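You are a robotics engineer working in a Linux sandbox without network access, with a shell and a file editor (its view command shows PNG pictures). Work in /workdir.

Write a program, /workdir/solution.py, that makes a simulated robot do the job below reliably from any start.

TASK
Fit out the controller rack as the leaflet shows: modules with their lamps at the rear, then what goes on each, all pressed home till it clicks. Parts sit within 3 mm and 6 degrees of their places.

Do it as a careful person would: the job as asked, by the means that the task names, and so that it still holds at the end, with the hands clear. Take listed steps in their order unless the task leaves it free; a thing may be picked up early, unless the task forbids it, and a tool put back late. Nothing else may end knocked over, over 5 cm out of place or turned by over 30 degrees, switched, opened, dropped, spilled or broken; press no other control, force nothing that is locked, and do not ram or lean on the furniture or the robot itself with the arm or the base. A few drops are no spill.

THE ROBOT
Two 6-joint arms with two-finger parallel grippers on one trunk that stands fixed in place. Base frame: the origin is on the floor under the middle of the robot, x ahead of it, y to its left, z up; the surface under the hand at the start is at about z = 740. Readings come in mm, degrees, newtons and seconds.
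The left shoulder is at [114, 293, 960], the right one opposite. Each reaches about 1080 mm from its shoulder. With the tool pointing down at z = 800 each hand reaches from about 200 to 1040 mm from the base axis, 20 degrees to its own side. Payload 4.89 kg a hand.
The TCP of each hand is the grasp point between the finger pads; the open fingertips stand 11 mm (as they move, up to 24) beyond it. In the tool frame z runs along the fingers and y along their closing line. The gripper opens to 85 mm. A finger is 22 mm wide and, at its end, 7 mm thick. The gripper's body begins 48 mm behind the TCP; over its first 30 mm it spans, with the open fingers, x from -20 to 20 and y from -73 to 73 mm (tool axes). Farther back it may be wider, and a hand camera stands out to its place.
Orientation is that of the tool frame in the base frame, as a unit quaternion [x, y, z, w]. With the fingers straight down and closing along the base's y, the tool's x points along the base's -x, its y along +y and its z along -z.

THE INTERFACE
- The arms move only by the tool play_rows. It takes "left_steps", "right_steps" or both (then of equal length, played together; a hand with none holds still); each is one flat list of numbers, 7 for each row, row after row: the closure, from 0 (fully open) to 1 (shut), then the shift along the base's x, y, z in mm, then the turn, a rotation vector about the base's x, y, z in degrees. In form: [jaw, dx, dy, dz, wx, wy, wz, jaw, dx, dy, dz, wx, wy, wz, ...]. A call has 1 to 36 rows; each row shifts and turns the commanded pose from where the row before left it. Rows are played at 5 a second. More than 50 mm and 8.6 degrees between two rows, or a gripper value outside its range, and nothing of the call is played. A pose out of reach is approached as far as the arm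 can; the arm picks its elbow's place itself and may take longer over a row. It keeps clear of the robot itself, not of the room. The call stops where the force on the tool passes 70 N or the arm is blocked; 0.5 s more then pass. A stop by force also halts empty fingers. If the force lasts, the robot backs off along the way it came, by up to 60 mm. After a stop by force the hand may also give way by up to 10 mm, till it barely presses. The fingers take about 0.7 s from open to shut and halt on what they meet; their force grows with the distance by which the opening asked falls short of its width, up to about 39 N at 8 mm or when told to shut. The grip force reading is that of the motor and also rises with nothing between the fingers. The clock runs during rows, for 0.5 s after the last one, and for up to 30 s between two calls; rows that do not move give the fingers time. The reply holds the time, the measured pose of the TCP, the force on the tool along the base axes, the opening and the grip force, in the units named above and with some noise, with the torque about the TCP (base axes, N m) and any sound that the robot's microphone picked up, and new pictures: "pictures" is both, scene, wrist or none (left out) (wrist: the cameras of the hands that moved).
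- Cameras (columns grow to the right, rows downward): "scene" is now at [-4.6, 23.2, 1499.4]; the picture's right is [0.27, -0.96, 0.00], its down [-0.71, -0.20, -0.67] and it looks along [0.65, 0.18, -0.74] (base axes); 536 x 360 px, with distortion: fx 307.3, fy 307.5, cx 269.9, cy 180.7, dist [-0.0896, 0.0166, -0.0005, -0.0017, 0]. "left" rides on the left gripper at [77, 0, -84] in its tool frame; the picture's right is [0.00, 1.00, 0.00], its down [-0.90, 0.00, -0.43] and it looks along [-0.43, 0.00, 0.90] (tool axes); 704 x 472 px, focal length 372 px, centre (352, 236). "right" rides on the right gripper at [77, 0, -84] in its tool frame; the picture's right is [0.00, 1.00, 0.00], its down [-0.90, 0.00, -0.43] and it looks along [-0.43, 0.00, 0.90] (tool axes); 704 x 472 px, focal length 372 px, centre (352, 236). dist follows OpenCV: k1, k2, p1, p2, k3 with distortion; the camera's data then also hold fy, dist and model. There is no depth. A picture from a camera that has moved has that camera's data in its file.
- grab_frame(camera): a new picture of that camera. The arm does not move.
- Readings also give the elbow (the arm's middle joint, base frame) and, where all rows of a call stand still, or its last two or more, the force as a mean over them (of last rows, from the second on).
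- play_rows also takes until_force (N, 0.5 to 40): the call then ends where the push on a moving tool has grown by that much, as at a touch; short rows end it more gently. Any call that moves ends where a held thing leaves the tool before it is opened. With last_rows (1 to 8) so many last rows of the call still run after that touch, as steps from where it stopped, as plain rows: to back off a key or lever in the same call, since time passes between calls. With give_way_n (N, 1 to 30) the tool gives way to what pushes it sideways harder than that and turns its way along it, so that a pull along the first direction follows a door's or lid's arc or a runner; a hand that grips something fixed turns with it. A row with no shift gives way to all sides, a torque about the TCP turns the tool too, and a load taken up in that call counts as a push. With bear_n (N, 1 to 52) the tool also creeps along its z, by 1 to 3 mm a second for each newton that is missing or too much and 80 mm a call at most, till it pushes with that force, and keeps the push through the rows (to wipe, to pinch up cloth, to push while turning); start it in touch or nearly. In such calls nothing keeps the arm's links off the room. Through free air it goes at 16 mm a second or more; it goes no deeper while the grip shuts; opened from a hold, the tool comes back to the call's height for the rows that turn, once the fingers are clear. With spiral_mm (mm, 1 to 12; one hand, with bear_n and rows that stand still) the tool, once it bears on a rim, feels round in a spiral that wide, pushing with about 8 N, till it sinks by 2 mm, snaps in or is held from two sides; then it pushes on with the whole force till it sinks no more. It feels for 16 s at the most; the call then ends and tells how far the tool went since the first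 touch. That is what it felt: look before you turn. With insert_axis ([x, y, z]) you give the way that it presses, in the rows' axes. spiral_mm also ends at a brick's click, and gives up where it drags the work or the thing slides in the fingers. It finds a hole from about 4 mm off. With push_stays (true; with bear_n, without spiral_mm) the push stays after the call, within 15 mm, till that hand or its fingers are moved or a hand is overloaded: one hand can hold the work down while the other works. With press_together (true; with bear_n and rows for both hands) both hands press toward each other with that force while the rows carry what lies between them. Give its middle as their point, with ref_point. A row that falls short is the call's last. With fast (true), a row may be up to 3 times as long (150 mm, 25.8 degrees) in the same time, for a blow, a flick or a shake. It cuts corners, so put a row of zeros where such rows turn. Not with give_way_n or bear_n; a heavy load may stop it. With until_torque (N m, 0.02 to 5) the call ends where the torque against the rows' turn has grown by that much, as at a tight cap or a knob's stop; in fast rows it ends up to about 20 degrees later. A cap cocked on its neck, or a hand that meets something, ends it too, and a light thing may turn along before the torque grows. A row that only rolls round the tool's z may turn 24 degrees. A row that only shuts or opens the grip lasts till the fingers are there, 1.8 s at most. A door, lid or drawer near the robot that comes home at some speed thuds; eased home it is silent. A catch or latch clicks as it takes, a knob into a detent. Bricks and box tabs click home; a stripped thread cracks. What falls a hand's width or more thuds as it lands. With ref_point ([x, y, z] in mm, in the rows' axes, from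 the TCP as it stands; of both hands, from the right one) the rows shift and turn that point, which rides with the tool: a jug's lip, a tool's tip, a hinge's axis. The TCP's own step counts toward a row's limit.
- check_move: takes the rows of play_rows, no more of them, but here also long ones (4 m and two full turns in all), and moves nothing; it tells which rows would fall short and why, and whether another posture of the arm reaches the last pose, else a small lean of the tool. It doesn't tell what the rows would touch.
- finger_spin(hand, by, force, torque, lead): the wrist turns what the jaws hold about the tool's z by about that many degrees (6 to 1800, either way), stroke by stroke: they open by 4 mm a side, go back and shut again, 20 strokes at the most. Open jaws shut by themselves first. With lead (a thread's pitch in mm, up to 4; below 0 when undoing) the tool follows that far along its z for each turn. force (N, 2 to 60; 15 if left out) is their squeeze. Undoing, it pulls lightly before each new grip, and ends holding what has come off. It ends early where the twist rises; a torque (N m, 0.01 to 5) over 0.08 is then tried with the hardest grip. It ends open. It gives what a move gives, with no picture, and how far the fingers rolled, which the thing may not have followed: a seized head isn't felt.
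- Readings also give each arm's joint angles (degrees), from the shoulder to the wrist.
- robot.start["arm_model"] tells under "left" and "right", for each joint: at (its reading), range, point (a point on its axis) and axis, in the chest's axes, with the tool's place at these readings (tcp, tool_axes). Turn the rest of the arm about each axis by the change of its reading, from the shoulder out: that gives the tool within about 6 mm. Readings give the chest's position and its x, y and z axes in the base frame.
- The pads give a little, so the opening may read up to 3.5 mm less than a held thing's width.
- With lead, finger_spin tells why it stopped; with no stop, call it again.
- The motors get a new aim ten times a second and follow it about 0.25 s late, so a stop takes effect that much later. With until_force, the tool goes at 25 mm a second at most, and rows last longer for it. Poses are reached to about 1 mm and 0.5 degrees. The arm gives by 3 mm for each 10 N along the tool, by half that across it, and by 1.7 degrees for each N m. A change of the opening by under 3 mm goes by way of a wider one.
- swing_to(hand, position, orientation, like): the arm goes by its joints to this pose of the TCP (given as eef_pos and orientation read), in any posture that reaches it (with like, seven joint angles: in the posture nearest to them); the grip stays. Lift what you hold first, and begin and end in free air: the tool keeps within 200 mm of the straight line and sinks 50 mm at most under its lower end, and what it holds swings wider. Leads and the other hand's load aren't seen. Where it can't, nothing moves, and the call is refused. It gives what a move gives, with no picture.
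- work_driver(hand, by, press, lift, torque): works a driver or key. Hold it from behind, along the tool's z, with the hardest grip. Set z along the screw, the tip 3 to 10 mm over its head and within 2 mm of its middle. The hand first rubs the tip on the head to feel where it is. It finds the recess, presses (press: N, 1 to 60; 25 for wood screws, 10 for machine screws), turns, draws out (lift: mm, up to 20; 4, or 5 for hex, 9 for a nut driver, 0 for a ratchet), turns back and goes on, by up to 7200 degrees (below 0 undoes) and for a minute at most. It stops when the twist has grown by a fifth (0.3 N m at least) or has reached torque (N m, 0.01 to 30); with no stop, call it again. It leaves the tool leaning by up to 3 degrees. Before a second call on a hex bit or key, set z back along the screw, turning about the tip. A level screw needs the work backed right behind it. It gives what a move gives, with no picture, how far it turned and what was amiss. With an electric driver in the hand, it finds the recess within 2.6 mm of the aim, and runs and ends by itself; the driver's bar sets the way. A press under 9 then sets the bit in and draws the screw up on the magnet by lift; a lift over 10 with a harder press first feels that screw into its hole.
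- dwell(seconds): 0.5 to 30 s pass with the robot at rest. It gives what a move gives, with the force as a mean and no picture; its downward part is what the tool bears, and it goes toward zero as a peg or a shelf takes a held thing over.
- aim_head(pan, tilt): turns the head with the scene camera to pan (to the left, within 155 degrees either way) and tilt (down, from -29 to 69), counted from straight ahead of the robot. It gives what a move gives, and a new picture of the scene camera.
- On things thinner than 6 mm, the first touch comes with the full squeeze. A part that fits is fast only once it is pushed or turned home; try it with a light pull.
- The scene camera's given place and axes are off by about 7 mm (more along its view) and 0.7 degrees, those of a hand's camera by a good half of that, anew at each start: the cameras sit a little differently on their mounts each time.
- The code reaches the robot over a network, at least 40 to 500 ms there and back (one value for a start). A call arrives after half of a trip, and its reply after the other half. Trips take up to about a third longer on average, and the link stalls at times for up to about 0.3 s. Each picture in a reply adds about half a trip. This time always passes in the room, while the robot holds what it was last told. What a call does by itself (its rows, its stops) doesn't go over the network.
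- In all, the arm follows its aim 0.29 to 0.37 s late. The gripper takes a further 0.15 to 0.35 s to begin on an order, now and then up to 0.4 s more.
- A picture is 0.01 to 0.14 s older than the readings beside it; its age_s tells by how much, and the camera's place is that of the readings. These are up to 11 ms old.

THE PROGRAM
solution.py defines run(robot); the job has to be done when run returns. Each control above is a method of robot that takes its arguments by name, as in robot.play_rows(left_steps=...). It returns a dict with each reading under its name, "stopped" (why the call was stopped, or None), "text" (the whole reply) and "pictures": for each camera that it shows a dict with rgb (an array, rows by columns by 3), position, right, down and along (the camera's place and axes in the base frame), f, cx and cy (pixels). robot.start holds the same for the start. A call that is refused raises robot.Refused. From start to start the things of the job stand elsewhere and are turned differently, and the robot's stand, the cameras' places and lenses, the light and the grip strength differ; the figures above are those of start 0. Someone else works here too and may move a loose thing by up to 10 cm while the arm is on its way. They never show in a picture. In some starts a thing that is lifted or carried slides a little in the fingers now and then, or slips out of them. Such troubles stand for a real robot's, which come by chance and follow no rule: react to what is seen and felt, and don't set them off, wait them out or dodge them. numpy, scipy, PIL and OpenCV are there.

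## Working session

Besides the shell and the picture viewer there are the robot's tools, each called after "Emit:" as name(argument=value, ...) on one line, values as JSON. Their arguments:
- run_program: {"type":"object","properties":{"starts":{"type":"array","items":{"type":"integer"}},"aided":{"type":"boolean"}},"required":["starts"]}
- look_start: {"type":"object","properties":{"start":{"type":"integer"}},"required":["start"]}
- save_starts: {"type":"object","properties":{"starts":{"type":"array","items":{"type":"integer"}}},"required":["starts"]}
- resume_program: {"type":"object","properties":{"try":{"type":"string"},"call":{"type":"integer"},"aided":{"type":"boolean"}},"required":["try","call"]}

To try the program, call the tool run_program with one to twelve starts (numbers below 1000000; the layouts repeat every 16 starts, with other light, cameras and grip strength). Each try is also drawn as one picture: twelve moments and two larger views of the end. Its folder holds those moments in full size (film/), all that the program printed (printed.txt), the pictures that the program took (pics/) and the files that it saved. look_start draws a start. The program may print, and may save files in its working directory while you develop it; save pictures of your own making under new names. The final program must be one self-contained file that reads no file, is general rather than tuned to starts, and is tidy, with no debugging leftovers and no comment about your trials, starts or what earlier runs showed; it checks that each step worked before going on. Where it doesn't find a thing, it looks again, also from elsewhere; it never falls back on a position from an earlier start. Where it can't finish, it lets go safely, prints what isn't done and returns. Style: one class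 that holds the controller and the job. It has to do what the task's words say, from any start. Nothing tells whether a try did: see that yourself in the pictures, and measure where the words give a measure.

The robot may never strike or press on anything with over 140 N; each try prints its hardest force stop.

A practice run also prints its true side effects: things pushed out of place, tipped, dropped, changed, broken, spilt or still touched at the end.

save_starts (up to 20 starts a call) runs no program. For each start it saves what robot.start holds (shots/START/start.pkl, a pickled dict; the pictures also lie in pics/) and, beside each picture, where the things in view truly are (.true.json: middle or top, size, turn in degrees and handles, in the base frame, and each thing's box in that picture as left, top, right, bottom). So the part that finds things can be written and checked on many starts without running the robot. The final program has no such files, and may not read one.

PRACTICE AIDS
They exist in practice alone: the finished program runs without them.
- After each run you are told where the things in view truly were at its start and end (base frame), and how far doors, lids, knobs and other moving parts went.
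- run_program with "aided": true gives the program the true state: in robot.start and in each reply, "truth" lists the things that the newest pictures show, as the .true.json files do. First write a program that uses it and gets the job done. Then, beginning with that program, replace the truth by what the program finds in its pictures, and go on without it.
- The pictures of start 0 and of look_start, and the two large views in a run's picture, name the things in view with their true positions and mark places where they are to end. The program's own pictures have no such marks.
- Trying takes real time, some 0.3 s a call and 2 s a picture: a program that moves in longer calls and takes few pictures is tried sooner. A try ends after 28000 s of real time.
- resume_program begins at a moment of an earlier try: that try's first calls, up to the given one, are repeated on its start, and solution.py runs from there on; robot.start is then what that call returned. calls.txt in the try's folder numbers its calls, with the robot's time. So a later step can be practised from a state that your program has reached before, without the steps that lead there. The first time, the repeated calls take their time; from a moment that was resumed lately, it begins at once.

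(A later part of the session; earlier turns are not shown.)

```bash
cd /workdir && cat src/30_see.py src/32_fit.py src/38_class.py
```

```text
def hue_table():
    """The nearest of the HUES for each cell of a grid over log(red / green) and log(blue / green)."""
    cells = (np.stack(np.mgrid[:400, :400], -1) - 199.5) / 100
    distances = []
    for start, end, spread in HUES.values():
        way = np.subtract(end, start)
        share = np.clip((cells - start) @ way / (way @ way), 0, 1)
        distances.append(length(cells - start - share[..., None] * way) / spread)
    return np.argmin(distances, 0).astype(np.uint8)


def tones(rgb):
    logs = np.log(rgb + 7)
    return logs[..., ::2] - logs[..., 1:2]


def bench_colour(rgb):
    """The bench top's colour in a picture, or None if too little of it shows."""
    bench = (length(tones(rgb) - HUES["bench"][0]) < 0.11) & (rgb[..., 1] > 45)
    return np.median(rgb[bench], 0) if bench.mean() > 0.12 else None


def labelled(view, *names):
    return np.isin(view.labels, [list(HUES).index(name) for name in names])


def project(view, points):
    local = (points - view.frame[:3, 3]) @ view.frame[:3, :3]
    return local[..., :2] / np.maximum(local[..., 2:], 5) * view.focal + view.centre


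def on_level(view, pixels, height):
    """Where the rays through the pixels meet a level plane."""
    rays = np.insert((pixels - view.centre) / view.focal, 2, 1, -1) @ view.frame[:3, :3].T
    return view.frame[:3, 3] + rays * ((height - view.frame[2, 3]) / np.minimum(rays[..., 2:], -1e-3))


def sample(image, pixels, border=cv2.BORDER_CONSTANT):
    """The image's values at pixels (..., 2); zero beyond its border unless that is replicated."""
    flat = np.clip(pixels, -2e4, 2e4).reshape(-1, 2).astype(np.float32)
    rows = np.resize(flat, (len(flat) // 256 + 1, 256, 2))
    values = cv2.remap(image.astype(np.float32, copy=False), rows, None, cv2.INTER_LINEAR, borderMode=border)
    return values.reshape(-1, *image.shape[2:])[:len(flat)].reshape(pixels.shape[:-1] + image.shape[2:])


def covered(view, boxes, margin=0.0):
    """The pixels that the boxes cover."""
    mask = np.zeros(view.labels.shape, np.uint8)
    for frame, half in boxes:
        outline = np.clip(project(view, apply(frame, CORNERS * (half + margin))), -2e4, 2e4)
        cv2.fillConvexPoly(mask, cv2.convexHull(np.round(outline).astype(np.int32)), 1)
    return mask > 0


def pad_places(view, height):
    """The middles of all blobs that might be the rack's contact pads, as pixels and on the pads' level."""
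    gold = cv2.morphologyEx(labelled(view, "board", "yellow", "lamp", "green").astype(np.uint8), cv2.MORPH_CLOSE, None)
    count, blobs, stats, middles = cv2.connectedComponentsWithStats(gold)
    strength, pixels = -tones(view.rgb)[..., 1], []
    for blob in range(1, count):
        left, top, wide, high, area = stats[blob]
        ray = on_level(view, middles[blob], height) - view.frame[:3, 3]
        window = np.s_[max(top - 4, 0):top + high + 4, max(left - 4, 0):left + wide + 4]
        size = area * (ray @ view.frame[:3, 2]) ** 3 / -ray[2] / view.focal ** 2
        whole = blobs[window].shape == (high + 8, wide + 8) and not view.blind[window].any()
        if whole and 0.3 < size / PAD_AREA < 1.5:
            near = cv2.dilate((blobs[window] == blob).astype(np.uint8), None, iterations=3)
            low, full = np.median(strength[window][near == 0]), np.median(strength[window][blobs[window] == blob])
            moments = cv2.moments(np.clip((strength[window] - low) / (full - low) * 2 - 0.3, 0, 1) * near)
            pixels.append(np.array([moments["m10"], moments["m01"]]) / max(moments["m00"], 1e-6) + (left - 4, top - 4))
    pixels = np.reshape(pixels, (-1, 2))
    return pixels, on_level(view, pixels, height)


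def rack_in(view, level):
    """The rack's frame from the pattern of its contact pads, with the pads met and their pixels; None if not seen."""
    pixels, places = pad_places(view, level + PADS[0, 2])
    best, least = None, np.inf
    for (one, two), (first, last) in product(permutations(range(len(places)), 2), [(0, 5), (0, 4), (1, 5)]):
        way = (places[two] - places[one]) / (PADS[last, 0] - PADS[first, 0])
        if abs(length(way) - 1) < 0.13:
            expected = places[one] + np.outer(PADS[:, 0] - PADS[first, 0], way)
            gaps = length(expected[:, None] - places)
            met, misfit = gaps.min(1) < 2.5, np.minimum(gaps.min(1), 2.5).sum()
            if met.sum() >= 5 and misfit < least:
                axes = turn(Z, np.degrees(np.arctan2(way[1], way[0])))
                best, least = Record(rack=pose(expected.mean(0) - axes @ PADS.mean(0), axes), pads=PADS[met],
                                     pixels=pixels[gaps.argmin(1)[met]]), misfit
    return best


def make_part(name, hue, size, seat, socket=None):
    """A part with its boxes, its seat in the rack's frame and the marks that tell which way round it is.

    A mark is a cue, a face's normal, and three rows of points on that face: the cue is strong only on the first.
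    """
    half, is_module = np.array(size) / 2, socket is not None
    boxes = [(np.eye(4), half)]
    if is_module:
        rim = np.array([socket[0] / 2 + 2.8, socket[1] / 2 + 2.8, SOCKET_DEPTH / 2])
        boxes.append((pose([0, SOCKET_Y, half[2] + rim[2]]), rim))
        lamps = np.array([[[x, y, half[2]] for x in (-5, 0, 5)] for y in (22.5, 12, -22.5)])
        label = np.array([[[x, -half[1], z + up] for x in (-5, -2, 2, 5) for up in (-2, 0, 2)] for z in (19.5, -20, -23)])
        marks = [("lamp", Z, lamps), ("print", -Y, label)]
    elif name == "memory cartridge":
        ribs = np.array([[[x, half[1], z * side] for x in (-5, -2, 2, 5) for z in (2, 3.5, 5, 6.5)] for side in (1, -1, -1)])
        marks = [("grain", side * Y, ribs * (1, side, 1)) for side in (-1, 1)]
    else:
        wires = (-5, 5) if name == "power connector" else np.arange(-12.5, 13, 5)
        holes = np.array([[[half[0], y, z] for y in wires] for z in (2.2, -2.4, 6.8)])
        marks = [("dark", side * X, holes * (side, 1, 1)) for side in (-1, 1)]
    alike = QUARTER_TURNS[length(np.abs(QUARTER_TURNS) @ half - half) < (8 if is_module else 2)]
    return Record(name=name, hue=hue, half=half, is_module=is_module, boxes=boxes, marks=marks, alike=pose(axes=alike),
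                  seat=pose(seat), grasps=grasps_of(half, is_module), frame=None, oriented=False, seated=False,
                  given_up=False)


def parts_of_leaflet():
    """All parts in the order of fitting."""
    modules = [make_part(*module, (x, 0, SLOT_FLOOR + module[2][2] / 2), top[2])
               for x, (module, top) in zip(SLOTS, LEAFLET)]
    tops = [make_part(*top, (x, SOCKET_Y, SLOT_FLOOR + module[2][2] + top[2][2] / 2))
            for x, (module, top) in zip(SLOTS, LEAFLET)]
    return modules + [tops[slot] for slot in FITTING_ORDER]


def grasps_of(half, is_module):
    """Ways to hold a box: tool poses in its frame, the axis and width gripped, and a cost for a poor hold."""
    pad = np.array([[x, 0, -z] for x in np.arange(-10.5, 11) for z in np.arange(0.5, 38)])
    good_area, offsets, step = (620, (-12, 0, 12), 7.5) if is_module else (260, range(-8, 9, 2), 1.5)
    grasps = []
    for axis, side, angle in product(range(3), (-1, 1), range(0, 360, 15)):
        closing = side * np.eye(3)[axis]
        along = turn(closing, angle) @ (Y if axis == 2 else -Z)
        axes, extent = np.column_stack([np.cross(closing, along), closing, along]), np.abs(along) @ half
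        socket = SOCKET_DEPTH * (is_module and axis == 2)
        width = 2 * half[axis] + socket
        for offset, bite in product(offsets, np.arange(7, min(1.6 * extent, 38), step)):
            tip = axes @ (offset, 0, bite - extent)
            touch = tip + pad @ axes.T
            touch = touch[(np.abs(touch) < half).all(1)]
            if len(touch) > 0.22 * good_area:
                cost = max(good_area / len(touch), 1) + length(touch.mean(0)) / length(half) + abs(offset) / 40
                grasps.append((pose(tip - tip_reach(width) * along + socket / 2 * Z, axes), axis, width, cost))
    return Record(**dict(zip(("tools", "axes", "widths", "costs"), map(np.array, zip(*grasps)))))


def placed(boxes, frame):
    return [(frame @ own, half) for own, half in boxes]


def sunk(frames, half, level):
    """How far the lowest corner of a box at these frames lies under the level."""
    return level - frames[..., 2, 3] + np.abs(frames[..., 2, :3]) @ half


def running_sums(weights):
    """Running sums along the rows of a weight picture and of its magnitude, for outline_sums."""
    sums = np.cumsum(np.dstack([weights, np.abs(weights)]), 1, dtype=np.float32)
    sums[[0, -1]] = 0
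    return sums


def outline_sums(view, sums, frames, half, count=18):
    """The sums of the weights and of their magnitudes within the outline of a box at each frame, as (n, 2)."""
    corners = project(view, apply(frames, CORNERS * half)).astype(np.float32)
    top, height = corners[..., 1].min(1)[:, None], np.ptp(corners[..., 1], axis=1)[:, None]
    rows = top + height * np.linspace(0.5 / count, 1 - 0.5 / count, count, dtype=np.float32)
    start = corners[:, EDGES[:, 0], None]
    way = corners[:, EDGES[:, 1], None] - start
    share = (rows[:, None] - start[..., 1]) / (way[..., 1] + 1e-4)
    crosses, columns = np.abs(share - 0.5) <= 0.5001, start[..., 0] + share * way[..., 0] - 0.5
    left, right = (sample(sums, np.stack([ends, rows], -1), cv2.BORDER_REPLICATE)
                   for ends in (np.where(crosses, columns, 1e6).min(1), np.where(crosses, columns, -1e6).max(1)))
    return (right - left).mean(1) * height


def climb(score, frames, spread, rounds, tries=20, floor=None):
    """Improves each of the frames by random nudges that shrink from round to round; the best come first."""
    random, values = np.random.default_rng(0), score(frames)
    for scale in np.geomspace(1, 0.12, rounds):
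        changes = random.normal(size=(len(frames), tries, 6)) * spread * scale
        trials = nudged(frames[:, None], changes * (random.random(changes.shape) < 0.6))
        if floor is not None:
            trials[..., 2, 3] += np.maximum(sunk(trials, *floor), 0)
        trials = np.concatenate([frames[:, None], trials], 1)
        scores = np.column_stack([values, score(trials[:, 1:].reshape(-1, 4, 4)).reshape(-1, tries)])
        frames, values = trials[np.arange(len(trials)), scores.argmax(1)], scores.max(1)
    return frames[np.argsort(-values)]


def mark_evidence(part, frames, views, screens):
    """How clearly the part's marks show where each of the frames has them: about 1 if so, 0 or less if not."""
    total, weight = np.zeros((2, len(frames)))
    for view, (cue, normal, rows) in product(views, part.marks):
        points, eye = apply(frames, rows.reshape(-1, 3)), view.frame[:3, 3]
        sight, pixels = eye - points.mean(1), project(view, points).reshape(len(frames), 3, -1, 2)
        clear = (sample(~view.blind, pixels) > 0.99) & ~hidden(eye, points.reshape(-1, 3), screens).reshape(pixels.shape[:-1])
        values, clear = sample(view.cues[cue], pixels), clear.all(1)
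        facing = (unit(sight) * (frames[:, :3, :3] @ normal)).sum(1)
        worth = np.clip(facing - 0.2, 0, 0.6) * (view.focal / length(sight)) ** 2
        if cue in ("grain", "print"):
            worth *= facing * view.focal / length(sight) > 0.75
        total += worth * ((values[:, 0] - values[:, 1:].mean(1)) * clear).mean(1)
        weight += worth * clear.mean(1)
    return total / (weight + 0.1)


def edge_points(boxes):
    """Points along the edges of boxes, with each edge's direction and the normals of its two faces."""
    points, ways, normals = [], [], []
    for (own, half), (one, two) in product(boxes, CORNERS[EDGES]):
        count = int(np.clip(length((two - one) * half) / 3, 1, 12))
        shares = (np.arange(count) + 0.8) / (count + 0.6)
        points.append(apply(own, (one + np.outer(shares, two - one)) * (half - 0.15)))
        ways += [own[:3, :3] @ (two - one) / 2] * count
        normals += [np.diag(one)[one == two] @ own[:3, :3].T] * count
    return np.concatenate(points), np.array(ways), np.array(normals)


def edge_matches(view, edges, frame, screens, reach):
    """Pairs the edge points in sight with the strongest steps of colour across them, within about reach mm."""
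    points, ways, normals = edges
    posed, eye = apply(frame, points), view.frame[:3, 3]
    sight = unit(eye - posed)
    facing = np.einsum("nfi,ni->nf", normals @ frame[:3, :3].T, sight)
    pixels = project(view, posed)
    along = project(view, posed + ways @ frame[:3, :3].T) - pixels
    across, scale = unit(along)[:, ::-1] * (1, -1), view.focal / length(eye - frame[:3, 3])
    steps = np.arange(-1.6, 1.61, 0.1) * max(reach * scale, 1.5)
    lines = pixels[:, None] + steps[:, None] * across[:, None]
    seen = (facing.max(1) > 0.15) & (length(along) > 0.3 * scale) & (sample(~view.blind, lines).min(1) > 0.99)
    seen &= ~hidden(eye, posed + sight, screens)
    lines, across = lines[seen], across[seen]
    rise = length(sample(view.keen, lines + 0.7 * across[:, None]) - sample(view.keen, lines - 0.7 * across[:, None]))
    peaks = (rise[:, 1:-1] >= rise[:, :-2]) & (rise[:, 1:-1] >= rise[:, 2:])
    merit = peaks * np.sqrt(rise[:, 1:-1]) * np.exp(-2 * (steps[1:-1] / steps[-1]) ** 2)
    index, best = np.arange(len(rise)), merit.argmax(1) + 1
    before, peak, after = (rise[index, best + shift] for shift in (-1, 0, 1))
    offset = steps[best] + (steps[1] - steps[0]) * np.clip((after - before) / (4 * peak - 2 * (before + after) + 1e-6), -1, 1)
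    return Record(view=view, points=points[seen], across=across, scale=scale, outline=facing[seen].min(1) < 0,
                  targets=pixels[seen] + offset[:, None] * across, weights=np.clip(peak / 14, 0, 1) * peaks.any(1))


def snapped(boxes, frame, views, screens, freedom=(4, 4, 4, 8, 8, 8), reaches=(3, 2, 1.2, 1.2)):
    """Fits the boxes' edges to the pictures, nudging the frame about as far as freedom allows along its own axes.

    Also gives the share of the outline that lies on a step of colour.
    """
    edges, change = edge_points(boxes), np.zeros(6)

    def moved(trial):
        return frame @ nudged(np.eye(4), trial * freedom)

    def offsets(trial):
        fitted = moved(trial)
        return [((project(match.view, apply(fitted, match.points)) - match.targets) * match.across).sum(1)
                for match in matches]

    for reach in reaches:
        at = moved(change)
        matches = [edge_matches(view, edges, at, screens + placed(boxes, at), reach) for view in views]
        weights = np.concatenate([match.weights for match in matches])
        pixel = np.concatenate([np.full(len(match.weights), max(0.5, 0.3 * match.scale)) for match in matches])
        change = least_squares(lambda trial: np.concatenate([np.concatenate(offsets(trial)) * weights / pixel, trial]),
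                               change, loss="cauchy", f_scale=reach / 1.2, max_nfev=12).x
    met = (np.abs(np.concatenate(offsets(change))) < 2 * pixel) & (weights > 0.3)
    outline = np.concatenate([match.outline for match in matches])
    return moved(change), met[outline].sum() / (outline.sum() + 3)


class Job:
    """The controller and the job."""

    def __init__(self, robot):
        self.robot, self.reply, self.heard = robot, robot.start, ""
        self.bases = {hand: np.add(robot.start["chest position"], robot.start["arm_model"][hand]["point"][0]) for hand in SIDE}
        self.hand, self.closure = "right", dict.fromkeys(SIDE, 0.0)
        self.hues = hue_table()
        self.gains = dict.fromkeys([*SIDE, "scene"], np.float32(1))
        self.mounts = dict.fromkeys([*SIDE, "scene"], np.zeros(7))
        self.level, self.racks = BENCH_LEVEL, {}
        self.rack = self.heading = self.bench = self.board = self.leaflet = self.bare = self.clutter = None
        self.overview, self.trouble = [], None
        self.parts, self.held = parts_of_leaflet(), None
```

```bash
cd /workdir && cat src/40_motion.py src/50_find.py
```

```text
    # ------------------------------------------------------------------ the arms

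    def tool(self, hand):
        return pose(self.reply[f"{hand}_eef_pos"], Rotation.from_quat(self.reply[f"{hand}_orientation"]).as_matrix())

    def width(self, hand):
        return float(np.clip(self.reply[f"{hand}_grip_width"], 0, FULL_OPENING))

    def posture(self, hand, tools):
        """Solves the arm for tool poses: whether it reaches them, its azimuth and roll, and balls that cover it."""
        side, base = SIDE[hand], self.bases[hand]
        along = tools[:, :3, 2]
        wrist = tools[:, :3, 3] - WRIST_TO_TCP * along
        radius = np.maximum(length((wrist - base)[:, :2]), WRIST_OFFSET)
        azimuth = np.arctan2(*(wrist - base)[:, 1::-1].T) + side * np.arcsin(WRIST_OFFSET / radius)
        ahead = np.stack([np.cos(azimuth), np.sin(azimuth), 0 * azimuth], 1)
        across = np.cross(Z, ahead)
        link = np.cross(along, across)
        bend, link = length(link), unit(link)
        middle = wrist - WRIST_LINK * link
        end = middle + side * (WRIST_OFFSET - 7) * across
        out, up = ((end - base) * ahead).sum(1), (end - base)[:, 2]
        span = np.hypot(out, up)
        rise = np.arctan2(up, out) + np.arccos(
            np.clip((UPPER_ARM ** 2 + span ** 2 - FOREARM ** 2) / (2 * UPPER_ARM * span), -1, 1))
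        elbow = base + UPPER_ARM * (np.cos(rise)[:, None] * ahead + np.sin(rise)[:, None] * Z)
        nose = -tools[:, :3, 0]
        roll = np.degrees(np.arctan2(-(np.cross(link, nose) * along).sum(1), (link * nose).sum(1)))
        balls = [(wrist + 60 * along, 42), (wrist + 20 * along, 42), (wrist - 20 * along, 43), (wrist - 50 * link, 42),
                 (middle - 12 * link, 43), ((middle + end) / 2, 42), (end + side * 13 * across, 42),
                 (elbow, 62), (elbow - side * 130 * across, 62)]
        balls += [(end + (elbow - end) * share, 45) for share in (0.15, 0.3, 0.5, 0.75)]
        reaches = (radius > 200) & (span > 260) & (span < 803) & (out > 60) & (bend > 0.4) & (np.abs(roll) < 171)
        return Record(reaches=reaches, azimuth=np.degrees(azimuth), roll=roll, span=span,
                      centres=np.stack([ball[0] for ball in balls], 1), radii=np.array([ball[1] for ball in balls]))

    def arm_gaps(self, hand, tools, boxes):
        """The arm's room from the boxes, beyond a margin; far below zero where it doesn't reach."""
        arm = self.posture(hand, tools)
        gaps = (point_gaps(arm.centres, boxes).min(2) - arm.radii).min(1) - 10
        return np.where(arm.reaches, gaps, -1000)

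    def gaps(self, hand, tools, riders, boxes):
        """The least room that the arm and what rides on the tool have at each of the tool poses."""
        gaps = self.arm_gaps(hand, tools, boxes)
        worth = gaps > -100
        gaps[worth] = np.minimum(gaps[worth], box_gaps(tools[worth], riders, boxes))
        return gaps

    def glide(self, hand, start, end, step=42.0, spin=7.8):
        """Poses from start (left out) to end, turning the way that the wrist's range allows."""
        arm = self.posture(hand, np.array([start, end]))
        (lean0, yaw0), (lean1, yaw1) = lean_and_yaw(start[:3, :3]), lean_and_yaw(end[:3, :3])
        near = arm.azimuth + arm.roll
        yaw0, yaw1 = near + wrapped(np.array([yaw0, yaw1]) - near)
        if length(difference(start, end)[3:]) < 6:
            yaw1 = yaw0 + wrapped(yaw1 - yaw0)
        swing = np.hypot(length(lean1 - lean0), yaw1 - yaw0) + 0.3 * min(length(lean1 - lean0), abs(yaw1 - yaw0))
        count = int(max(length(end[:3, 3] - start[:3, 3]) / step, swing / spin)) + 1
        share = np.arange(1, count + 1) / count
        return pose(start[:3, 3] + np.outer(share, end[:3, 3] - start[:3, 3]),
                    tool_axes(lean0 + np.outer(share, lean1 - lean0), yaw0 + share * (yaw1 - yaw0)))

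    def route(self, hand, start, goal, riders, boxes):
        """The corners of a free way from start to goal, as low as may be; None if there is none."""
        ends = self.gaps(hand, np.array([start, goal]), riders, boxes)
        if ends[1] < -100:
            return None

        def free(corners):
            path = np.concatenate([self.glide(hand, a, b, 14.0, 6.0) for a, b in zip([start] + corners, corners)])
            away = length(path[:, None, :3, 3] - np.array([start[:3, 3], goal[:3, 3]]))
            away += length(path[:, None, :3, :3] - np.array([start[:3, :3], goal[:3, :3]])).sum(-1) * 30
            needed = np.minimum(ends - 1.5 + np.maximum(away - 45, 0) / 4, 9).min(1)
            if np.abs(np.diff(self.posture(hand, np.concatenate([[start], path])).roll)).max() > 90:
                return False
            return (self.gaps(hand, path, riders, boxes) >= needed).all()

        def at_height(tool, height):
            return pose([*tool[:2, 3], max(tool[2, 3], height)], tool[:3, :3])

        if free([goal]):
            return [goal]
        low = min(start[2, 3], goal[2, 3])
        heights = [low + rise for rise in (25, 50, 80, 110, 150, 200, 270)]
        for height in heights:
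            corners = [at_height(start, height), at_height(goal, height), goal]
            if free(corners):
                return corners
        middle = (start[:3, 3] + goal[:3, 3]) / 2
        for height, (back, aside) in product(heights[2:], [(0, 0), (90, 0), (90, 100), (180, 60), (0, 120)]):
            via = np.array([middle[0] - back, middle[1] - aside * np.sign(middle[1] - 50), max(height, self.level + 150)])
            upright = [tool_axes(np.zeros(3), lean_and_yaw(tool[:3, :3])[1]) for tool in (start, goal)]
            for axes in ([start[:3, :3], goal[:3, :3]], upright):
                corners = [at_height(start, height), *pose(via, axes), at_height(goal, height), goal]
                if free(corners):
                    return corners
        return None

    def play(self, hand, changes, **options):
        """Plays rows of shifts and turns with the fingers as last told; False if the call was stopped."""
        rows = [[self.closure[hand], *change] for change in np.asarray(changes, float).tolist()]
        for first in range(0, len(rows), 36):
            self.reply = self.robot.play_rows(**{f"{hand}_steps": sum(rows[first:first + 36], [])}, **options)
            self.heard += " ".join(line for line in self.reply["text"].splitlines() if line.startswith("heard"))
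            if self.reply["stopped"]:
                return False
        return True

    def move(self, hand, corners, step=42.0, **options):
        """Moves straight from corner to corner; False if stopped or left short."""
        at, changes = self.tool(hand), []
        for corner in corners:
            if length(difference(at, corner)) < 0.05:
                continue
            path = np.concatenate([[at], self.glide(hand, at, corner, step)])
            changes += [*difference(path[:-1], path[1:]), np.zeros(6)]
            at = corner
        if changes and not self.play(hand, changes, **options):
            return False
        return length(difference(self.tool(hand), at)) < 8

    def set_fingers(self, hand, opening):
        self.closure[hand] = float(np.clip(1 - opening / FULL_OPENING, 0, 1))
        return self.play(hand, np.zeros((3, 6)))

    def travel(self, hand, goal, load=(), boxes=None):
        """Takes a free way to the goal, with the load's boxes riding on the tool; False if it didn't get there."""
        riders = gripper_boxes(self.width(hand)) + list(load)
        corners = self.route(hand, self.tool(hand), goal, riders, self.obstacles() if boxes is None else boxes)
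        return corners is not None and self.move(hand, corners)

    def parking(self, hand):
        return pose(self.bases[hand] + ([270, -110, 170] if hand == "left" else [330, -30, 140]), DOWN)

    def parked_arm(self, working):
        """Boxes round the other arm, once it is parked."""
        other = "left" if working == "right" else "right"
        tool = self.parking(other)
        arm = self.posture(other, tool[None])
        links = [(pose(centre), np.full(3, radius)) for centre, radius in zip(arm.centres[0], arm.radii)]
        return links + [block((-65, -80, -170), (110, 80, 30), tool)]

    def use(self, hand):
        """Makes room for this hand by parking the other."""
        other = "left" if hand == "right" else "right"
        if length(self.tool(other)[:3, 3] - self.parking(other)[:3, 3]) > 30:
            self.travel(other, self.parking(other))
        self.hand = hand

    # ------------------------------------------------------------------ pictures

    def view_of(self, camera, picture, opening=FULL_OPENING):
        """A picture with its colours sorted and its camera's place; a hand's own fingers are marked as blind."""
        rgb, focal = picture["rgb"], picture["f"]
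        centre = np.array([picture["cx"], picture["cy"]]) - 0.5
        if np.any(picture.get("dist", 0)):
            lens = np.array([[focal, 0, centre[0]], [0, focal, centre[1]], [0, 0, 1]])
            rgb = cv2.undistort(rgb, lens, np.array(picture["dist"], float))
        soft = cv2.GaussianBlur(rgb.astype(np.float32), (0, 0), 0.7)
        bench = bench_colour(soft)
        if bench is not None:
            self.gains[camera] = BENCH_RGB / bench
        soft *= self.gains[camera]
        cells, shade = np.clip(tones(soft) * 100 + 200, 0, 399).astype(int), np.log(soft.sum(2) + 20)
        axes = Rotation.from_matrix(np.transpose([picture["right"], picture["down"], picture["along"]])).as_matrix()
        view = Record(camera=camera, rgb=soft, labels=self.hues[cells[..., 0], cells[..., 1]], opening=opening,
                      given=pose(picture["position"], axes), given_focal=focal, centre=centre,
                      keen=np.dstack([soft.mean(2), 1.5 * (soft[..., ::2] - soft[..., 1:2])]))
        grain = np.abs(shade - cv2.GaussianBlur(shade, (0, 0), 1.0))
        lamp = labelled(view, "lamp") + 0.5 * labelled(view, "green")
        view.cues = {"dark": -2 * shade, "grain": 40 * grain, "print": np.minimum(40 * grain, 0.9),
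                     "lamp": 2 * cv2.GaussianBlur(lamp.astype(np.float32), (0, 0), 1.5)}
        return self.mounted(view)

    def mounted(self, view):
        """Puts a view's camera where it is known to sit on its mount."""
        mount = self.mounts[view.camera]
        view.frame, view.focal = view.given @ nudged(np.eye(4), mount[:6]), view.given_focal + mount[6]
        view.tool = view.given @ inverse(pose(CAMERA_PLACE, CAMERA_AXES))
        fingers = placed(finger_boxes(view.opening), view.tool) if view.camera in SIDE else []
        view.blind = covered(view, fingers, 1.5)
        return view

    def calibrate(self, hand, sightings):
        """Finds the rack and the camera's place on the hand together, from views of the contact pads."""
        start = sightings[-1][1].rack

        def misfits(guess):
            rack = nudged(start, [*guess[:3], 0, 0, guess[3]])
            errors = [guess[4:] / (15, 15, 40, 2, 2, 2, 5)]
            for view, seen in sightings:
                camera = Record(frame=view.given @ nudged(np.eye(4), guess[4:10]), centre=view.centre,
                                focal=view.given_focal + guess[10])
                errors.append((project(camera, apply(rack, seen.pads)) - seen.pixels).ravel())
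            return np.concatenate(errors)

        fit = least_squares(misfits, np.zeros(11), loss="soft_l1", f_scale=0.4)
        self.mounts[hand], self.racks[hand] = fit.x[4:], nudged(start, [*fit.x[:3], 0, 0, fit.x[3]])
        self.rack, self.level = self.racks[hand], self.racks[hand][2, 3]
        return np.median(np.abs(fit.fun[7:])) < 0.6

    # ------------------------------------------------------------------ the bench and what stands on it

    def bench_grid(self, step, low=(-330, -520), high=(520, 900)):
        """Points on the bench top's level round the rack, as (ahead, left, 3)."""
        ahead, left = np.meshgrid(*(np.arange(a, b, step) for a, b in zip(low, high)), indexing="ij")
        return apply(self.rack, np.stack([-left, ahead, 0 * left], -1).reshape(-1, 3)).reshape(*left.shape, 3)

    def fit_fixture(self, views, box, starts, inside, outside):
        """The frame on the bench at which a box covers most of one colour and least of others."""
        sums = [running_sums((labelled(view, inside) - 4.0 * labelled(view, *outside)) * ~view.blind) for view in views]

        def score(frames):
            return sum(outline_sums(view, table, frames @ box[0], box[1], 60)[:, 0] for view, table in zip(views, sums))

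        return climb(score, starts[np.argsort(-score(starts))[:6]], (25, 25, 0, 0, 0, 5), 14)[0]

    def map_bench(self, views):
        """Measures how far the bench top goes, and where the board and the leaflet stand."""
        grid = self.bench_grid(5)
        tops = sum(sample(labelled(view, "bench", "board") & ~view.blind, project(view, grid)) * view.focal ** 4
                   for view in views)
        sights = sum(sample(~view.blind, project(view, grid)) * view.focal ** 4 for view in views)
        top = cv2.morphologyEx((tops > 0.4 * sights).astype(np.uint8), cv2.MORPH_OPEN, np.ones((5, 5)))
        inner = apply(inverse(self.rack), grid[top > 0])
        self.bench = np.percentile(inner[:, :2], 0.02, 0), np.percentile(inner[:, :2], 99.98, 0)
        spots, yaws = self.bench_grid(50)[..., None, :], turn(Z, np.arange(0, 180, 15))
        starts = pose(spots, yaws @ self.rack[:3, :3]).reshape(-1, 4, 4)
        self.board = self.fit_fixture(views, BOARD, starts, "board", ["bench"])
        spots, yaws = self.bench_grid(30, (80, -100), (330, 400))[..., None, :], turn(Z, [-15, 0, 15])
        starts = pose(spots, yaws @ self.rack[:3, :3]).reshape(-1, 4, 4)
        self.leaflet = self.fit_fixture(views, LEAFLET_SHEET, starts, "grey", ["bench", "board"])
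        near = [view for view in views if view.camera in SIDE]
        self.leaflet = snapped([LEAFLET_SHEET], self.leaflet, near, [], (10, 10, 0, 0, 0, 3), (10, 6, 3))[0]

    def map_clutter(self, views):
        """Notes where the bench top is seen to be bare, and where something unknown lies on it."""
        grid = self.bench_grid(8).reshape(-1, 3) + 4 * Z
        known = self.screens() + placed([BOARD], self.board)
        grown = [(frame, half + 5) for frame, half in known]
        bare, sights = np.zeros((2, len(grid)))
        for view in views:
            pixels = project(view, grid)
            seen = sample(~view.blind & ~covered(view, grown), pixels) * (length(grid - view.frame[:3, 3]) < 600)
            bare += seen * sample(labelled(view, "bench"), pixels)
            sights += seen
        self.bare = grid[(sights > 0.9) & (bare > 0.7 * sights)] - 4 * Z
        self.clutter = grid[(sights > 0.9) & (bare < 0.35 * sights) & self.on_bench(grid, 12)] - 4 * Z

    def on_bench(self, points, margin=0.0):
        inner = (points - self.rack[:3, 3]) @ self.rack[:3, :2]
        return ((inner > self.bench[0] + margin) & (inner < self.bench[1] - margin)).all(-1)

    def part_boxes(self, but=None):
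        return [box for part in self.parts if part is not but and part.frame is not None
                for box in placed(part.boxes, part.frame)]

    def screens(self, but=None):
        """What may hide a part from the camera."""
        return self.part_boxes(but) + placed(RACK[:2], self.rack) + placed(LEAFLET_STAND, self.leaflet)

    # ------------------------------------------------------------------ finding parts

    def weights(self, part, view):
        """+1 where a picture has the part's colour and nothing else accounts for it, -1 on bare bench or board."""
        others = [other for other in self.parts if other is not part and other.frame is not None]
        rivals = [other for other in others if part.hue in ("grey", other.hue) or part.hue == "green" and not other.seated]
        known = [box for other in rivals for box in placed(other.boxes, other.frame)] + placed(LEAFLET_STAND, self.leaflet)
        known += placed({"grey": RACK, "yellow": RACK[-1:]}.get(part.hue, []), self.rack)
        hued = labelled(view, part.hue, "lamp") if part.hue in ("grey", "green") else labelled(view, part.hue)
        own, bare = hued & ~covered(view, known, 1.5), labelled(view, "bench", "board")
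        if part.hue == "grey":
            rows, columns = np.nonzero(own)
            own[rows, columns] = self.on_bench(on_level(view, np.column_stack([columns, rows]), self.level), 8)
        foreign = 0 if part.is_module else 0.4 * (~hued & ~covered(view, self.screens(part)))
        return (own - np.maximum(bare, foreign)).astype(np.float32) * ~view.blind

    def fill(self, part, frame, views):
        """How well the outline at this frame is filled with the part's colour (-1 to 1), and the share of it that tells."""
        colour = seen = area = 0
        for view in views:
            outline = covered(view, [(frame, part.half - 1)])
            weights = self.weights(part, view)[outline]
            corners = np.clip(project(view, apply(frame, CORNERS * (part.half - 1))), -2e4, 2e4).astype(np.float32)
            colour, seen = colour + weights.sum(), seen + np.abs(weights).sum()
            area += cv2.contourArea(cv2.convexHull(corners))
        return colour / (seen + 1), seen / (area + 1)

    def in_sight(self, point, views, most=6):
        """The nearest views that have the point in their picture."""
        showing = [view for view in views if length(view.frame[:3, 3] - point) < 560
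                   and (np.abs(project(view, point) - view.centre) < view.centre).all()]
        return sorted(showing, key=lambda view: length(view.frame[:3, 3] - point))[:most]

    def likely_places(self, part, views):
        """The places where the views agree best on the part's colour."""
        grid = self.bench_grid(7)[..., None, :] + np.outer(np.arange(6, 120, 11), Z)
        votes, voices = np.zeros((2,) + grid.shape[:3], np.float32)
        for view in views:
            if not hasattr(view, "cells"):
                view.cells = project(view, grid).astype(np.float32)
            vote = sample(self.weights(part, view), view.cells)
            votes += vote
            voices += np.abs(vote)
        size = 0.075 * np.cbrt(part.half.prod())
        agreement = ndimage.gaussian_filter(np.maximum(votes / (voices + 1), -0.2), (size, size, size / 2), mode="nearest")
        agreement *= self.on_bench(grid) * np.linspace(1, 0.8, grid.shape[2])
        places = []
        while agreement.max() > 0.2 and len(places) < 5:
            places.append(grid[np.unravel_index(agreement.argmax(), agreement.shape)])
            agreement[length((grid - places[-1]) * (1, 1, 0.5)) < length(part.half) + 8] = 0
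        return places

    def fit_part(self, part, views, place, known=None):
        """The part's frame near a place, the quality of the fit, and how clearly its marks show."""
        views = self.in_sight(place, views)
        if not views:
            return Record(frame=None, quality=0, evidence=0)
        sums, screens = [running_sums(self.weights(part, view)) for view in views], self.screens(part)
        floor, size = (part.half, self.level - 0.5), length(part.half)

        def score(frames):
            return sum(outline_sums(view, table, frames, part.half)[:, 0] for view, table in zip(views, sums))

        def refined(frame):
            variants = snapped(part.boxes[:1], frame, views, screens)[0] @ part.alike
            odds = mark_evidence(part, variants, views, screens) + 0.05 * variants[:, 2, 2]
            likely = variants[odds >= odds.max() - 0.3] if part.is_module else variants[[odds.argmax()]]
            frame, support = max((snapped(part.boxes, variant, views, screens) for variant in likely), key=lambda fit: fit[1])
            fill, seen = self.fill(part, frame, views)
            quality = min(support, fill + 0.25 if seen > 0.1 else 1) * (sunk(frame, *floor) < 4)
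            return Record(frame=frame, quality=quality, evidence=mark_evidence(part, frame[None], views, screens)[0])

        best = Record(frame=None, quality=0, evidence=0) if known is None else refined(known)
        if best.quality < 0.8:
            resting = turn(Z, np.arange(0, 180, 15))[:, None] @ [np.eye(3), turn(X, 90), turn(Y, 90)]
            axes = np.concatenate([resting.reshape(-1, 3, 3), Rotation.random(40, random_state=0).as_matrix()])
            starts = pose(place + np.concatenate([[0 * Z], 0.2 * size * CORNERS])[:, None], axes).reshape(-1, 4, 4)
            starts[:, 2, 3] += np.maximum(sunk(starts, *floor), 0)
            starts = climb(score, starts[np.argsort(-score(starts))[:40]], [0.2 * size] * 3 + [14] * 3, 5, 12, floor)
            found = climb(score, starts[:8], [0.1 * size] * 3 + [8] * 3, 9, 24, floor)[0]
            best = max(best, refined(found), key=lambda fit: fit.quality)
        return best

    def adopt(self, part, fit):
        """Takes over a fit if it is good enough; otherwise the part's place is unknown."""
        part.frame, part.oriented = fit.frame if fit.quality > 0.55 else None, fit.evidence > 0.3
        return part.frame is not None

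    def detect(self, views):
        """Looks in the views for the parts whose places aren't known: big before small, clear before doubtful."""
        for least in (0.8, 0):
            for part in sorted(self.missing(), key=lambda part: -part.half.prod()):
                best = Record(frame=None, quality=0, evidence=0)
                for place in self.likely_places(part, views):
                    best = max(best, self.fit_part(part, views, place), key=lambda fit: fit.quality)
                    if best.quality > 0.8:
                        break
                if best.quality >= least:
                    self.adopt(part, best)

    def missing(self):
        return [part for part in self.parts if part.frame is None and part is not self.held]

    def loose(self):
        return [part for part in self.parts if part.frame is not None and not part.seated]

    def review(self, views):
        """Forgets the loose parts that the views show to be gone from their places; False if there were any."""
        gone = []
        for part in self.loose():
            fill, seen = self.fill(part, part.frame, self.in_sight(part.frame[:3, 3], views))
            if seen > 0.3 and fill < 0.25:
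                gone.append(part)
        for part in gone:
            self.lose(part)
        return not gone

    def lose(self, part, near=None):
        self.trouble = part.frame[:3, 3] if near is None else near
        part.frame, part.seated = None, False
```

```bash
cd /workdir && cat src/60_look.py src/70_plan.py
```

```text
    # ------------------------------------------------------------------ looking

    def obstacles(self, but=None):
        """The bench, the wall at its left end, the fixtures, the parts, and a layer where a missing part may stand."""
        (left, near), (right, far) = self.bench
        boxes = placed([block((left, near, -80), (right, far, 0)), block((left - 200, -1200, -700), (left, far, 1200))]
                       + RACK, self.rack) + placed(LEAFLET_STAND, self.leaflet) + placed([BOARD], self.board)
        if any(part is not but and not part.given_up for part in self.missing()):
            boxes.append(self.low_air())
        return boxes + self.part_boxes(but)

    def low_air(self):
        return block((*self.bench[0], 0), (*self.bench[1], PART_HEIGHT), self.rack)

    def picture(self):
        picture = self.robot.grab_frame(camera=self.hand)["pictures"][self.hand]
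        return self.view_of(self.hand, picture, self.width(self.hand))

    def rise(self):
        """Goes straight up till the fingers are above everything that may stand on the bench."""
        tool = self.tool(self.hand)
        lowest = min(apply(tool @ frame, CORNERS * half)[:, 2].min() for frame, half in gripper_boxes(self.width(self.hand)))
        if lowest < self.level + PART_HEIGHT + 12:
            self.move(self.hand, [pose((self.level + PART_HEIGHT + 15 - lowest) * Z) @ tool])

    def look_at(self, point, distance, heading, slant, hands=SIDE, part=None):
        """A view of a point, as near as may be to the heading and the slant from straight down; None if there is none."""
        headings, slants, extras = np.array(list(product(range(-180, 180, 15), (0, 13, 26, 38, 50), (0, 40, 100)))).T
        axes = turn(Z, heading + headings) @ turn(Y, CAMERA_SLANT - slants) @ DOWN
        eyes = point - (distance + extras)[:, None] * (axes @ CAMERA_AXES[:, 2])
        tools = pose(eyes - axes @ CAMERA_PLACE, axes)
        costs = np.abs(headings) / 2 + np.abs(slants - slant) + extras / 3
        if part is not None:
            spots, screens = apply(part.frame, 0.8 * CORNERS * part.half), self.screens(part)
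            costs += [150 * hidden(eye, spots, screens).mean() for eye in eyes]
        choices = []
        for hand in hands:
            boxes = self.obstacles() + [self.low_air()] + self.parked_arm(hand)
            room = self.gaps(hand, tools, gripper_boxes(FULL_OPENING), boxes)
            choices += [(cost + 25 * (hand != self.hand) + 25 * (hand == "right"), index, hand)
                        for index, cost in enumerate(costs) if room[index] > 12]
        for _, index, hand in sorted(choices)[:4]:
            self.use(hand)
            self.rise()
            if self.width(hand) < FULL_OPENING - 3:
                self.set_fingers(hand, FULL_OPENING)
            if self.travel(hand, tools[index], boxes=self.obstacles() + [self.low_air()]):
                return self.picture()
        return None

    def views_of(self, wishes, **options):
        views = [self.look_at(*wish, **options) for wish in wishes]
        return [view for view in views if view is not None]

    def on_rack(self, ahead, left, up=0):
        return apply(self.rack, [[-left, ahead, up]])[0]

    def find_rack(self):
        """Looks over the bench from high up till the rack shows, and maps what stands round it."""
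        views = [self.view_of(camera, picture) for camera, picture in self.robot.start["pictures"].items()]
        self.move("left", [self.parking("left")])
        for ahead, left in product((540, 400, 680), (-100, -380, 0)):
            self.move("right", [pose([ahead, left, self.level + 320], DOWN)])
            view = self.picture()
            seen = rack_in(view, self.level)
            if seen is not None:
                self.rack, self.heading = seen.rack, np.degrees(np.arctan2(seen.rack[1, 1], seen.rack[0, 1]))
                self.overview = [view, self.view_of("scene", self.robot.aim_head(pan=20, tilt=45)["pictures"]["scene"])]
                self.overview += [view for view in views if view.camera == "scene"]
                self.map_bench(self.overview)
                return True
        return False

    def calibrate_hand(self, hand):
        """Views the contact pads from several sides, till the rack and the hand's camera are both pinned down."""
        views, sightings = [], []
        for turned in (0, 25):
            views += self.views_of([(self.on_rack(10, left, SLOT_FLOOR), distance, self.heading + heading + turned, slant)
                                    for left, distance, heading, slant in RACK_VIEWS], hands=[hand])
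            sightings = [(view, rack_in(view, self.level)) for view in views]
            sightings = [sighting for sighting in sightings if sighting[1] is not None]
            if len(sightings) >= 5 and self.calibrate(hand, sightings):
                break
        self.overview += views
        for view in self.overview:
            self.mounted(view)
        return hand in self.racks

    def survey(self, first=False):
        """Looks for the missing parts: round the last trouble, then all over the bench, then from other sides."""
        rounds = [[(self.on_rack(ahead, left), 330, self.heading + heading + turned, slant + steeper)
                   for ahead, left, heading, slant in spots]
                  for spots, turned, steeper in [(PARTS_SIDE, 0, 0), (PARTS_SIDE, 100, 20), (OTHER_SIDE, 0, 0)]]
        if not first:
            spot = np.array([*self.trouble[:2], self.level + 25])
            rounds.insert(0, [(spot, 300, self.heading + heading, slant) for heading, slant in [(60, 38), (0, 13), (-70, 38)]])
        views = []
        for wishes in rounds:
            views += self.views_of(wishes)
            if first:
                self.map_bench(views + self.overview)
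            self.review(views)
            self.detect(views)
            if all(part.given_up for part in self.missing()):
                break
        for part in self.parts:
            part.given_up = part.frame is None
        if first:
            self.map_clutter(views + [view for view in self.overview if view.camera in SIDE])

    def examine(self, part):
        """Views a part closely till it is clear how it lies; False if it or a neighbour isn't where it was."""
        views, place = [], part.frame[:3, 3]
        face = part.frame[:3, :3] @ part.marks[0][1]
        facing = np.degrees(np.arctan2(face[1], face[0])) if abs(face[2]) < 0.7 else self.heading + 20
        facing = self.heading + wrapped(2 * (facing - self.heading)) / 2
        aside = -1 if facing > self.heading else 1
        for heading, slant in [(0, 50), (70 * aside, 26), (180, 50), (-70 * aside, 38), (25, 38), (125 * aside, 50)]:
            views += self.views_of([(place, 200 + part.half[2], facing + heading, slant)], part=part)
            if len(views) >= 2:
                if not self.review(views):
                    return False
                if not self.adopt(part, self.fit_part(part, views, place, part.frame)):
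                    self.lose(part, place)
                    return False
                if part.oriented:
                    break
        return True

    # ------------------------------------------------------------------ planning

    def seats(self, part, hand):
        """The part's seat as this hand has measured it; the small parts fit either way round."""
        return self.racks[hand] @ part.seat @ pose(axes=turn(Z, [0] if part.is_module else [0, 180]))

    def surroundings(self, hand, part, place):
        """The obstacles to working on a part at a place, with the clutter near it."""
        away = length((self.clutter - place)[:, :2])
        cells = self.clutter[(away < 80) & (point_gaps(self.clutter, [(part.frame, part.half)])[:, 0] > 6)]
        clutter = [(pose(cell + 5 * Z), np.array([3.5, 3.5, 6])) for cell in cells]
        return self.obstacles(part) + clutter + self.parked_arm(hand)

    def access(self, hand, part, frames, chosen, boxes, plays=(8, 4.5, 2.5)):
        """The cost of reaching in with each chosen grasp to the part at each frame, and the best opening for it."""
        tools = (frames[:, None] @ part.grasps.tools[chosen]).reshape(-1, 4, 4)
        widths = np.tile(part.grasps.widths[chosen], len(frames))
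        tilts = angle_to(tools[:, :3, 2], -Z)
        costs, openings = np.full(len(tools), np.inf), np.zeros(len(tools))
        for width in np.unique(widths):
            which = np.nonzero((widths == width) & (tilts < 63))[0]
            corners = np.concatenate([apply(frame, CORNERS * half) for frame, half in gripper_boxes(width)])
            which = which[(tools[which, 2, :3] @ corners.T).min(1, initial=0) + tools[which, 2, 3] > self.level + 0.8]
            for back in (0, APPROACH):
                which = which[self.arm_gaps(hand, tools[which] @ pose(-back * Z), boxes) > 0]
            shut = box_gaps(tools[which], gripper_boxes(width), boxes, 6.0, 0.8)
            which, shut = which[shut > 0.8], shut[shut > 0.8]
            for play in plays:
                opening = min(width + 2 * play, FULL_OPENING)
                room = np.minimum(shut, box_gaps(tools[which], swept_boxes(opening), boxes, 6.0, 0.8))
                cost = 2 / np.maximum(room, 0.01) + 4 / play + (tilts[which] / 35) ** 2
                better = (room > 0.8) & (cost < costs[which])
                costs[which[better]], openings[which[better]] = cost[better], opening
        return costs.reshape(len(frames), -1), openings.reshape(len(frames), -1)

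    def best_move(self, hand, part, chosen, picks, targets):
        """The cheapest grasp and target among those given, as a plan; its cost is infinite if none will do."""
        usable = np.isfinite(picks[0][0])
        chosen, costs, openings = chosen[usable], picks[0][0][usable], picks[1][0][usable]
        if not len(chosen):
            return Record(cost=np.inf)
        boxes = self.surroundings(hand, part, targets[0, :3, 3])
        drops, releases = self.access(hand, part, targets, chosen, boxes, (5, 2.5))
        totals = drops + costs + part.grasps.costs[chosen] + 0.7 * (hand != self.hand)
        target, grasp = np.unravel_index(totals.argmin(), totals.shape)
        return Record(cost=totals.min(), hand=hand, part=part, target=targets[target], grasp=part.grasps.tools[chosen[grasp]],
                      axis=part.grasps.axes[chosen[grasp]], width=part.grasps.widths[chosen[grasp]],
                      opening=openings[grasp], release=releases[target, grasp], home=False)

    def plan_fitting(self, part, frame):
        """How to take the part from this frame straight to its seat, or None."""
        askew = angle_to(part.grasps.tools[:, :3, 2], -Z)
        chosen, plans = np.nonzero((askew < 31) & (part.grasps.costs < 4.5))[0], []
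        for hand in self.racks:
            picks = self.access(hand, part, frame[None], chosen, self.surroundings(hand, part, frame[:3, 3]))
            plans.append(self.best_move(hand, part, chosen, picks, self.seats(part, hand)))
            plans[-1].home = True
        plan = min(plans, key=lambda plan: plan.cost, default=Record(cost=np.inf))
        return plan if np.isfinite(plan.cost) else None

    def free_spots(self, part, count=5):
        """Bare places on the bench with room all round, the roomiest and nearest to the rack's front first."""
        boxes = self.part_boxes(part) + placed(RACK, self.rack) + placed(LEAFLET_STAND, self.leaflet)
        spots = self.bare[self.on_bench(self.bare, 85)]
        room = point_gaps(spots, boxes + placed([BOARD], self.board)).min(1)
        ring = cKDTree(self.bare).query_ball_point(spots, 45, return_length=True)
        costs = length(spots - self.on_rack(-150, 100)) - 5 * np.minimum(room, 95)
        costs[(room < 45) | (ring < 0.9 * ring.max())] = np.inf
        for _ in range(count):
            if np.isfinite(costs.min()):
                yield spots[costs.argmin()]
                costs[length(spots - spots[costs.argmin()]) < 70] = np.inf

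    def plan_setting_down(self, part, upright, for_fitting=False):
        """How to set the part down in the open, upright or else on a side; None if it can't be done."""
        ups = [np.eye(3)] if upright else [turn(X, 90), turn(X, -90), turn(Y, 90), turn(Y, -90)]
        ups = [up for up in ups if upright or np.abs(up[2]) @ part.half < part.half.min() + 5]
        chosen, picks = np.arange(len(part.grasps.tools)), {}
        for hand in self.racks:
            costs, openings = self.access(hand, part, part.frame[None], chosen,
                                          self.surroundings(hand, part, part.frame[:3, 3]))
            order = np.argsort(costs[0] + part.grasps.costs)
            ways = np.round(part.grasps.tools[order, :3, :3].reshape(-1, 9), 2) + 0.0
            few = order[pick_first(ways, 8)]
            picks[hand] = few, (costs[:, few], openings[:, few])
        for spot in self.free_spots(part):
            plans = []
            for hand, up, yaws in product(self.racks, ups, np.arange(0, 360, 30).reshape(3, 4).T):
                targets = pose(spot + np.abs(up[2]) @ part.half * Z, turn(Z, self.heading + yaws) @ up)
                plans.append(self.best_move(hand, part, *picks[hand], targets))
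            for plan in sorted(plans, key=lambda plan: plan.cost)[:6]:
                if np.isfinite(plan.cost) and (not for_fitting or self.plan_fitting(part, plan.target)):
                    return plan
        return None

    def plan(self, part):
        """The next move for a part: into its seat, else to where it can be taken up better, else a neighbour aside."""
        def gap(other, places):
            return box_gaps(places, part.boxes, placed(other.boxes, other.frame), 70.0).min()

        chute = self.rack @ part.seat @ pose(np.outer([0, 30, 60], Z))
        others = [other for other in self.loose() if other is not part]
        in_the_way = [other for other in others if gap(other, chute) < 3]
        if not in_the_way:
            plan = self.plan_fitting(part, part.frame) if part.oriented else None
            if plan is None or plan.cost > 8:
                plan = self.plan_setting_down(part, upright=True, for_fitting=True) or plan
            if plan is None and part.frame[2, 2] < 0.8:
                plan = self.plan_setting_down(part, upright=False)
            if plan is not None:
                return plan
            places = np.array([part.frame, chute[0]])
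            in_the_way = sorted((other for other in others if gap(other, places) < 70), key=lambda other: gap(other, places))
        for other in in_the_way:
            plan = self.plan_setting_down(other, upright=True) or self.plan_setting_down(other, upright=False)
            if plan is not None:
                return plan
        return None
```

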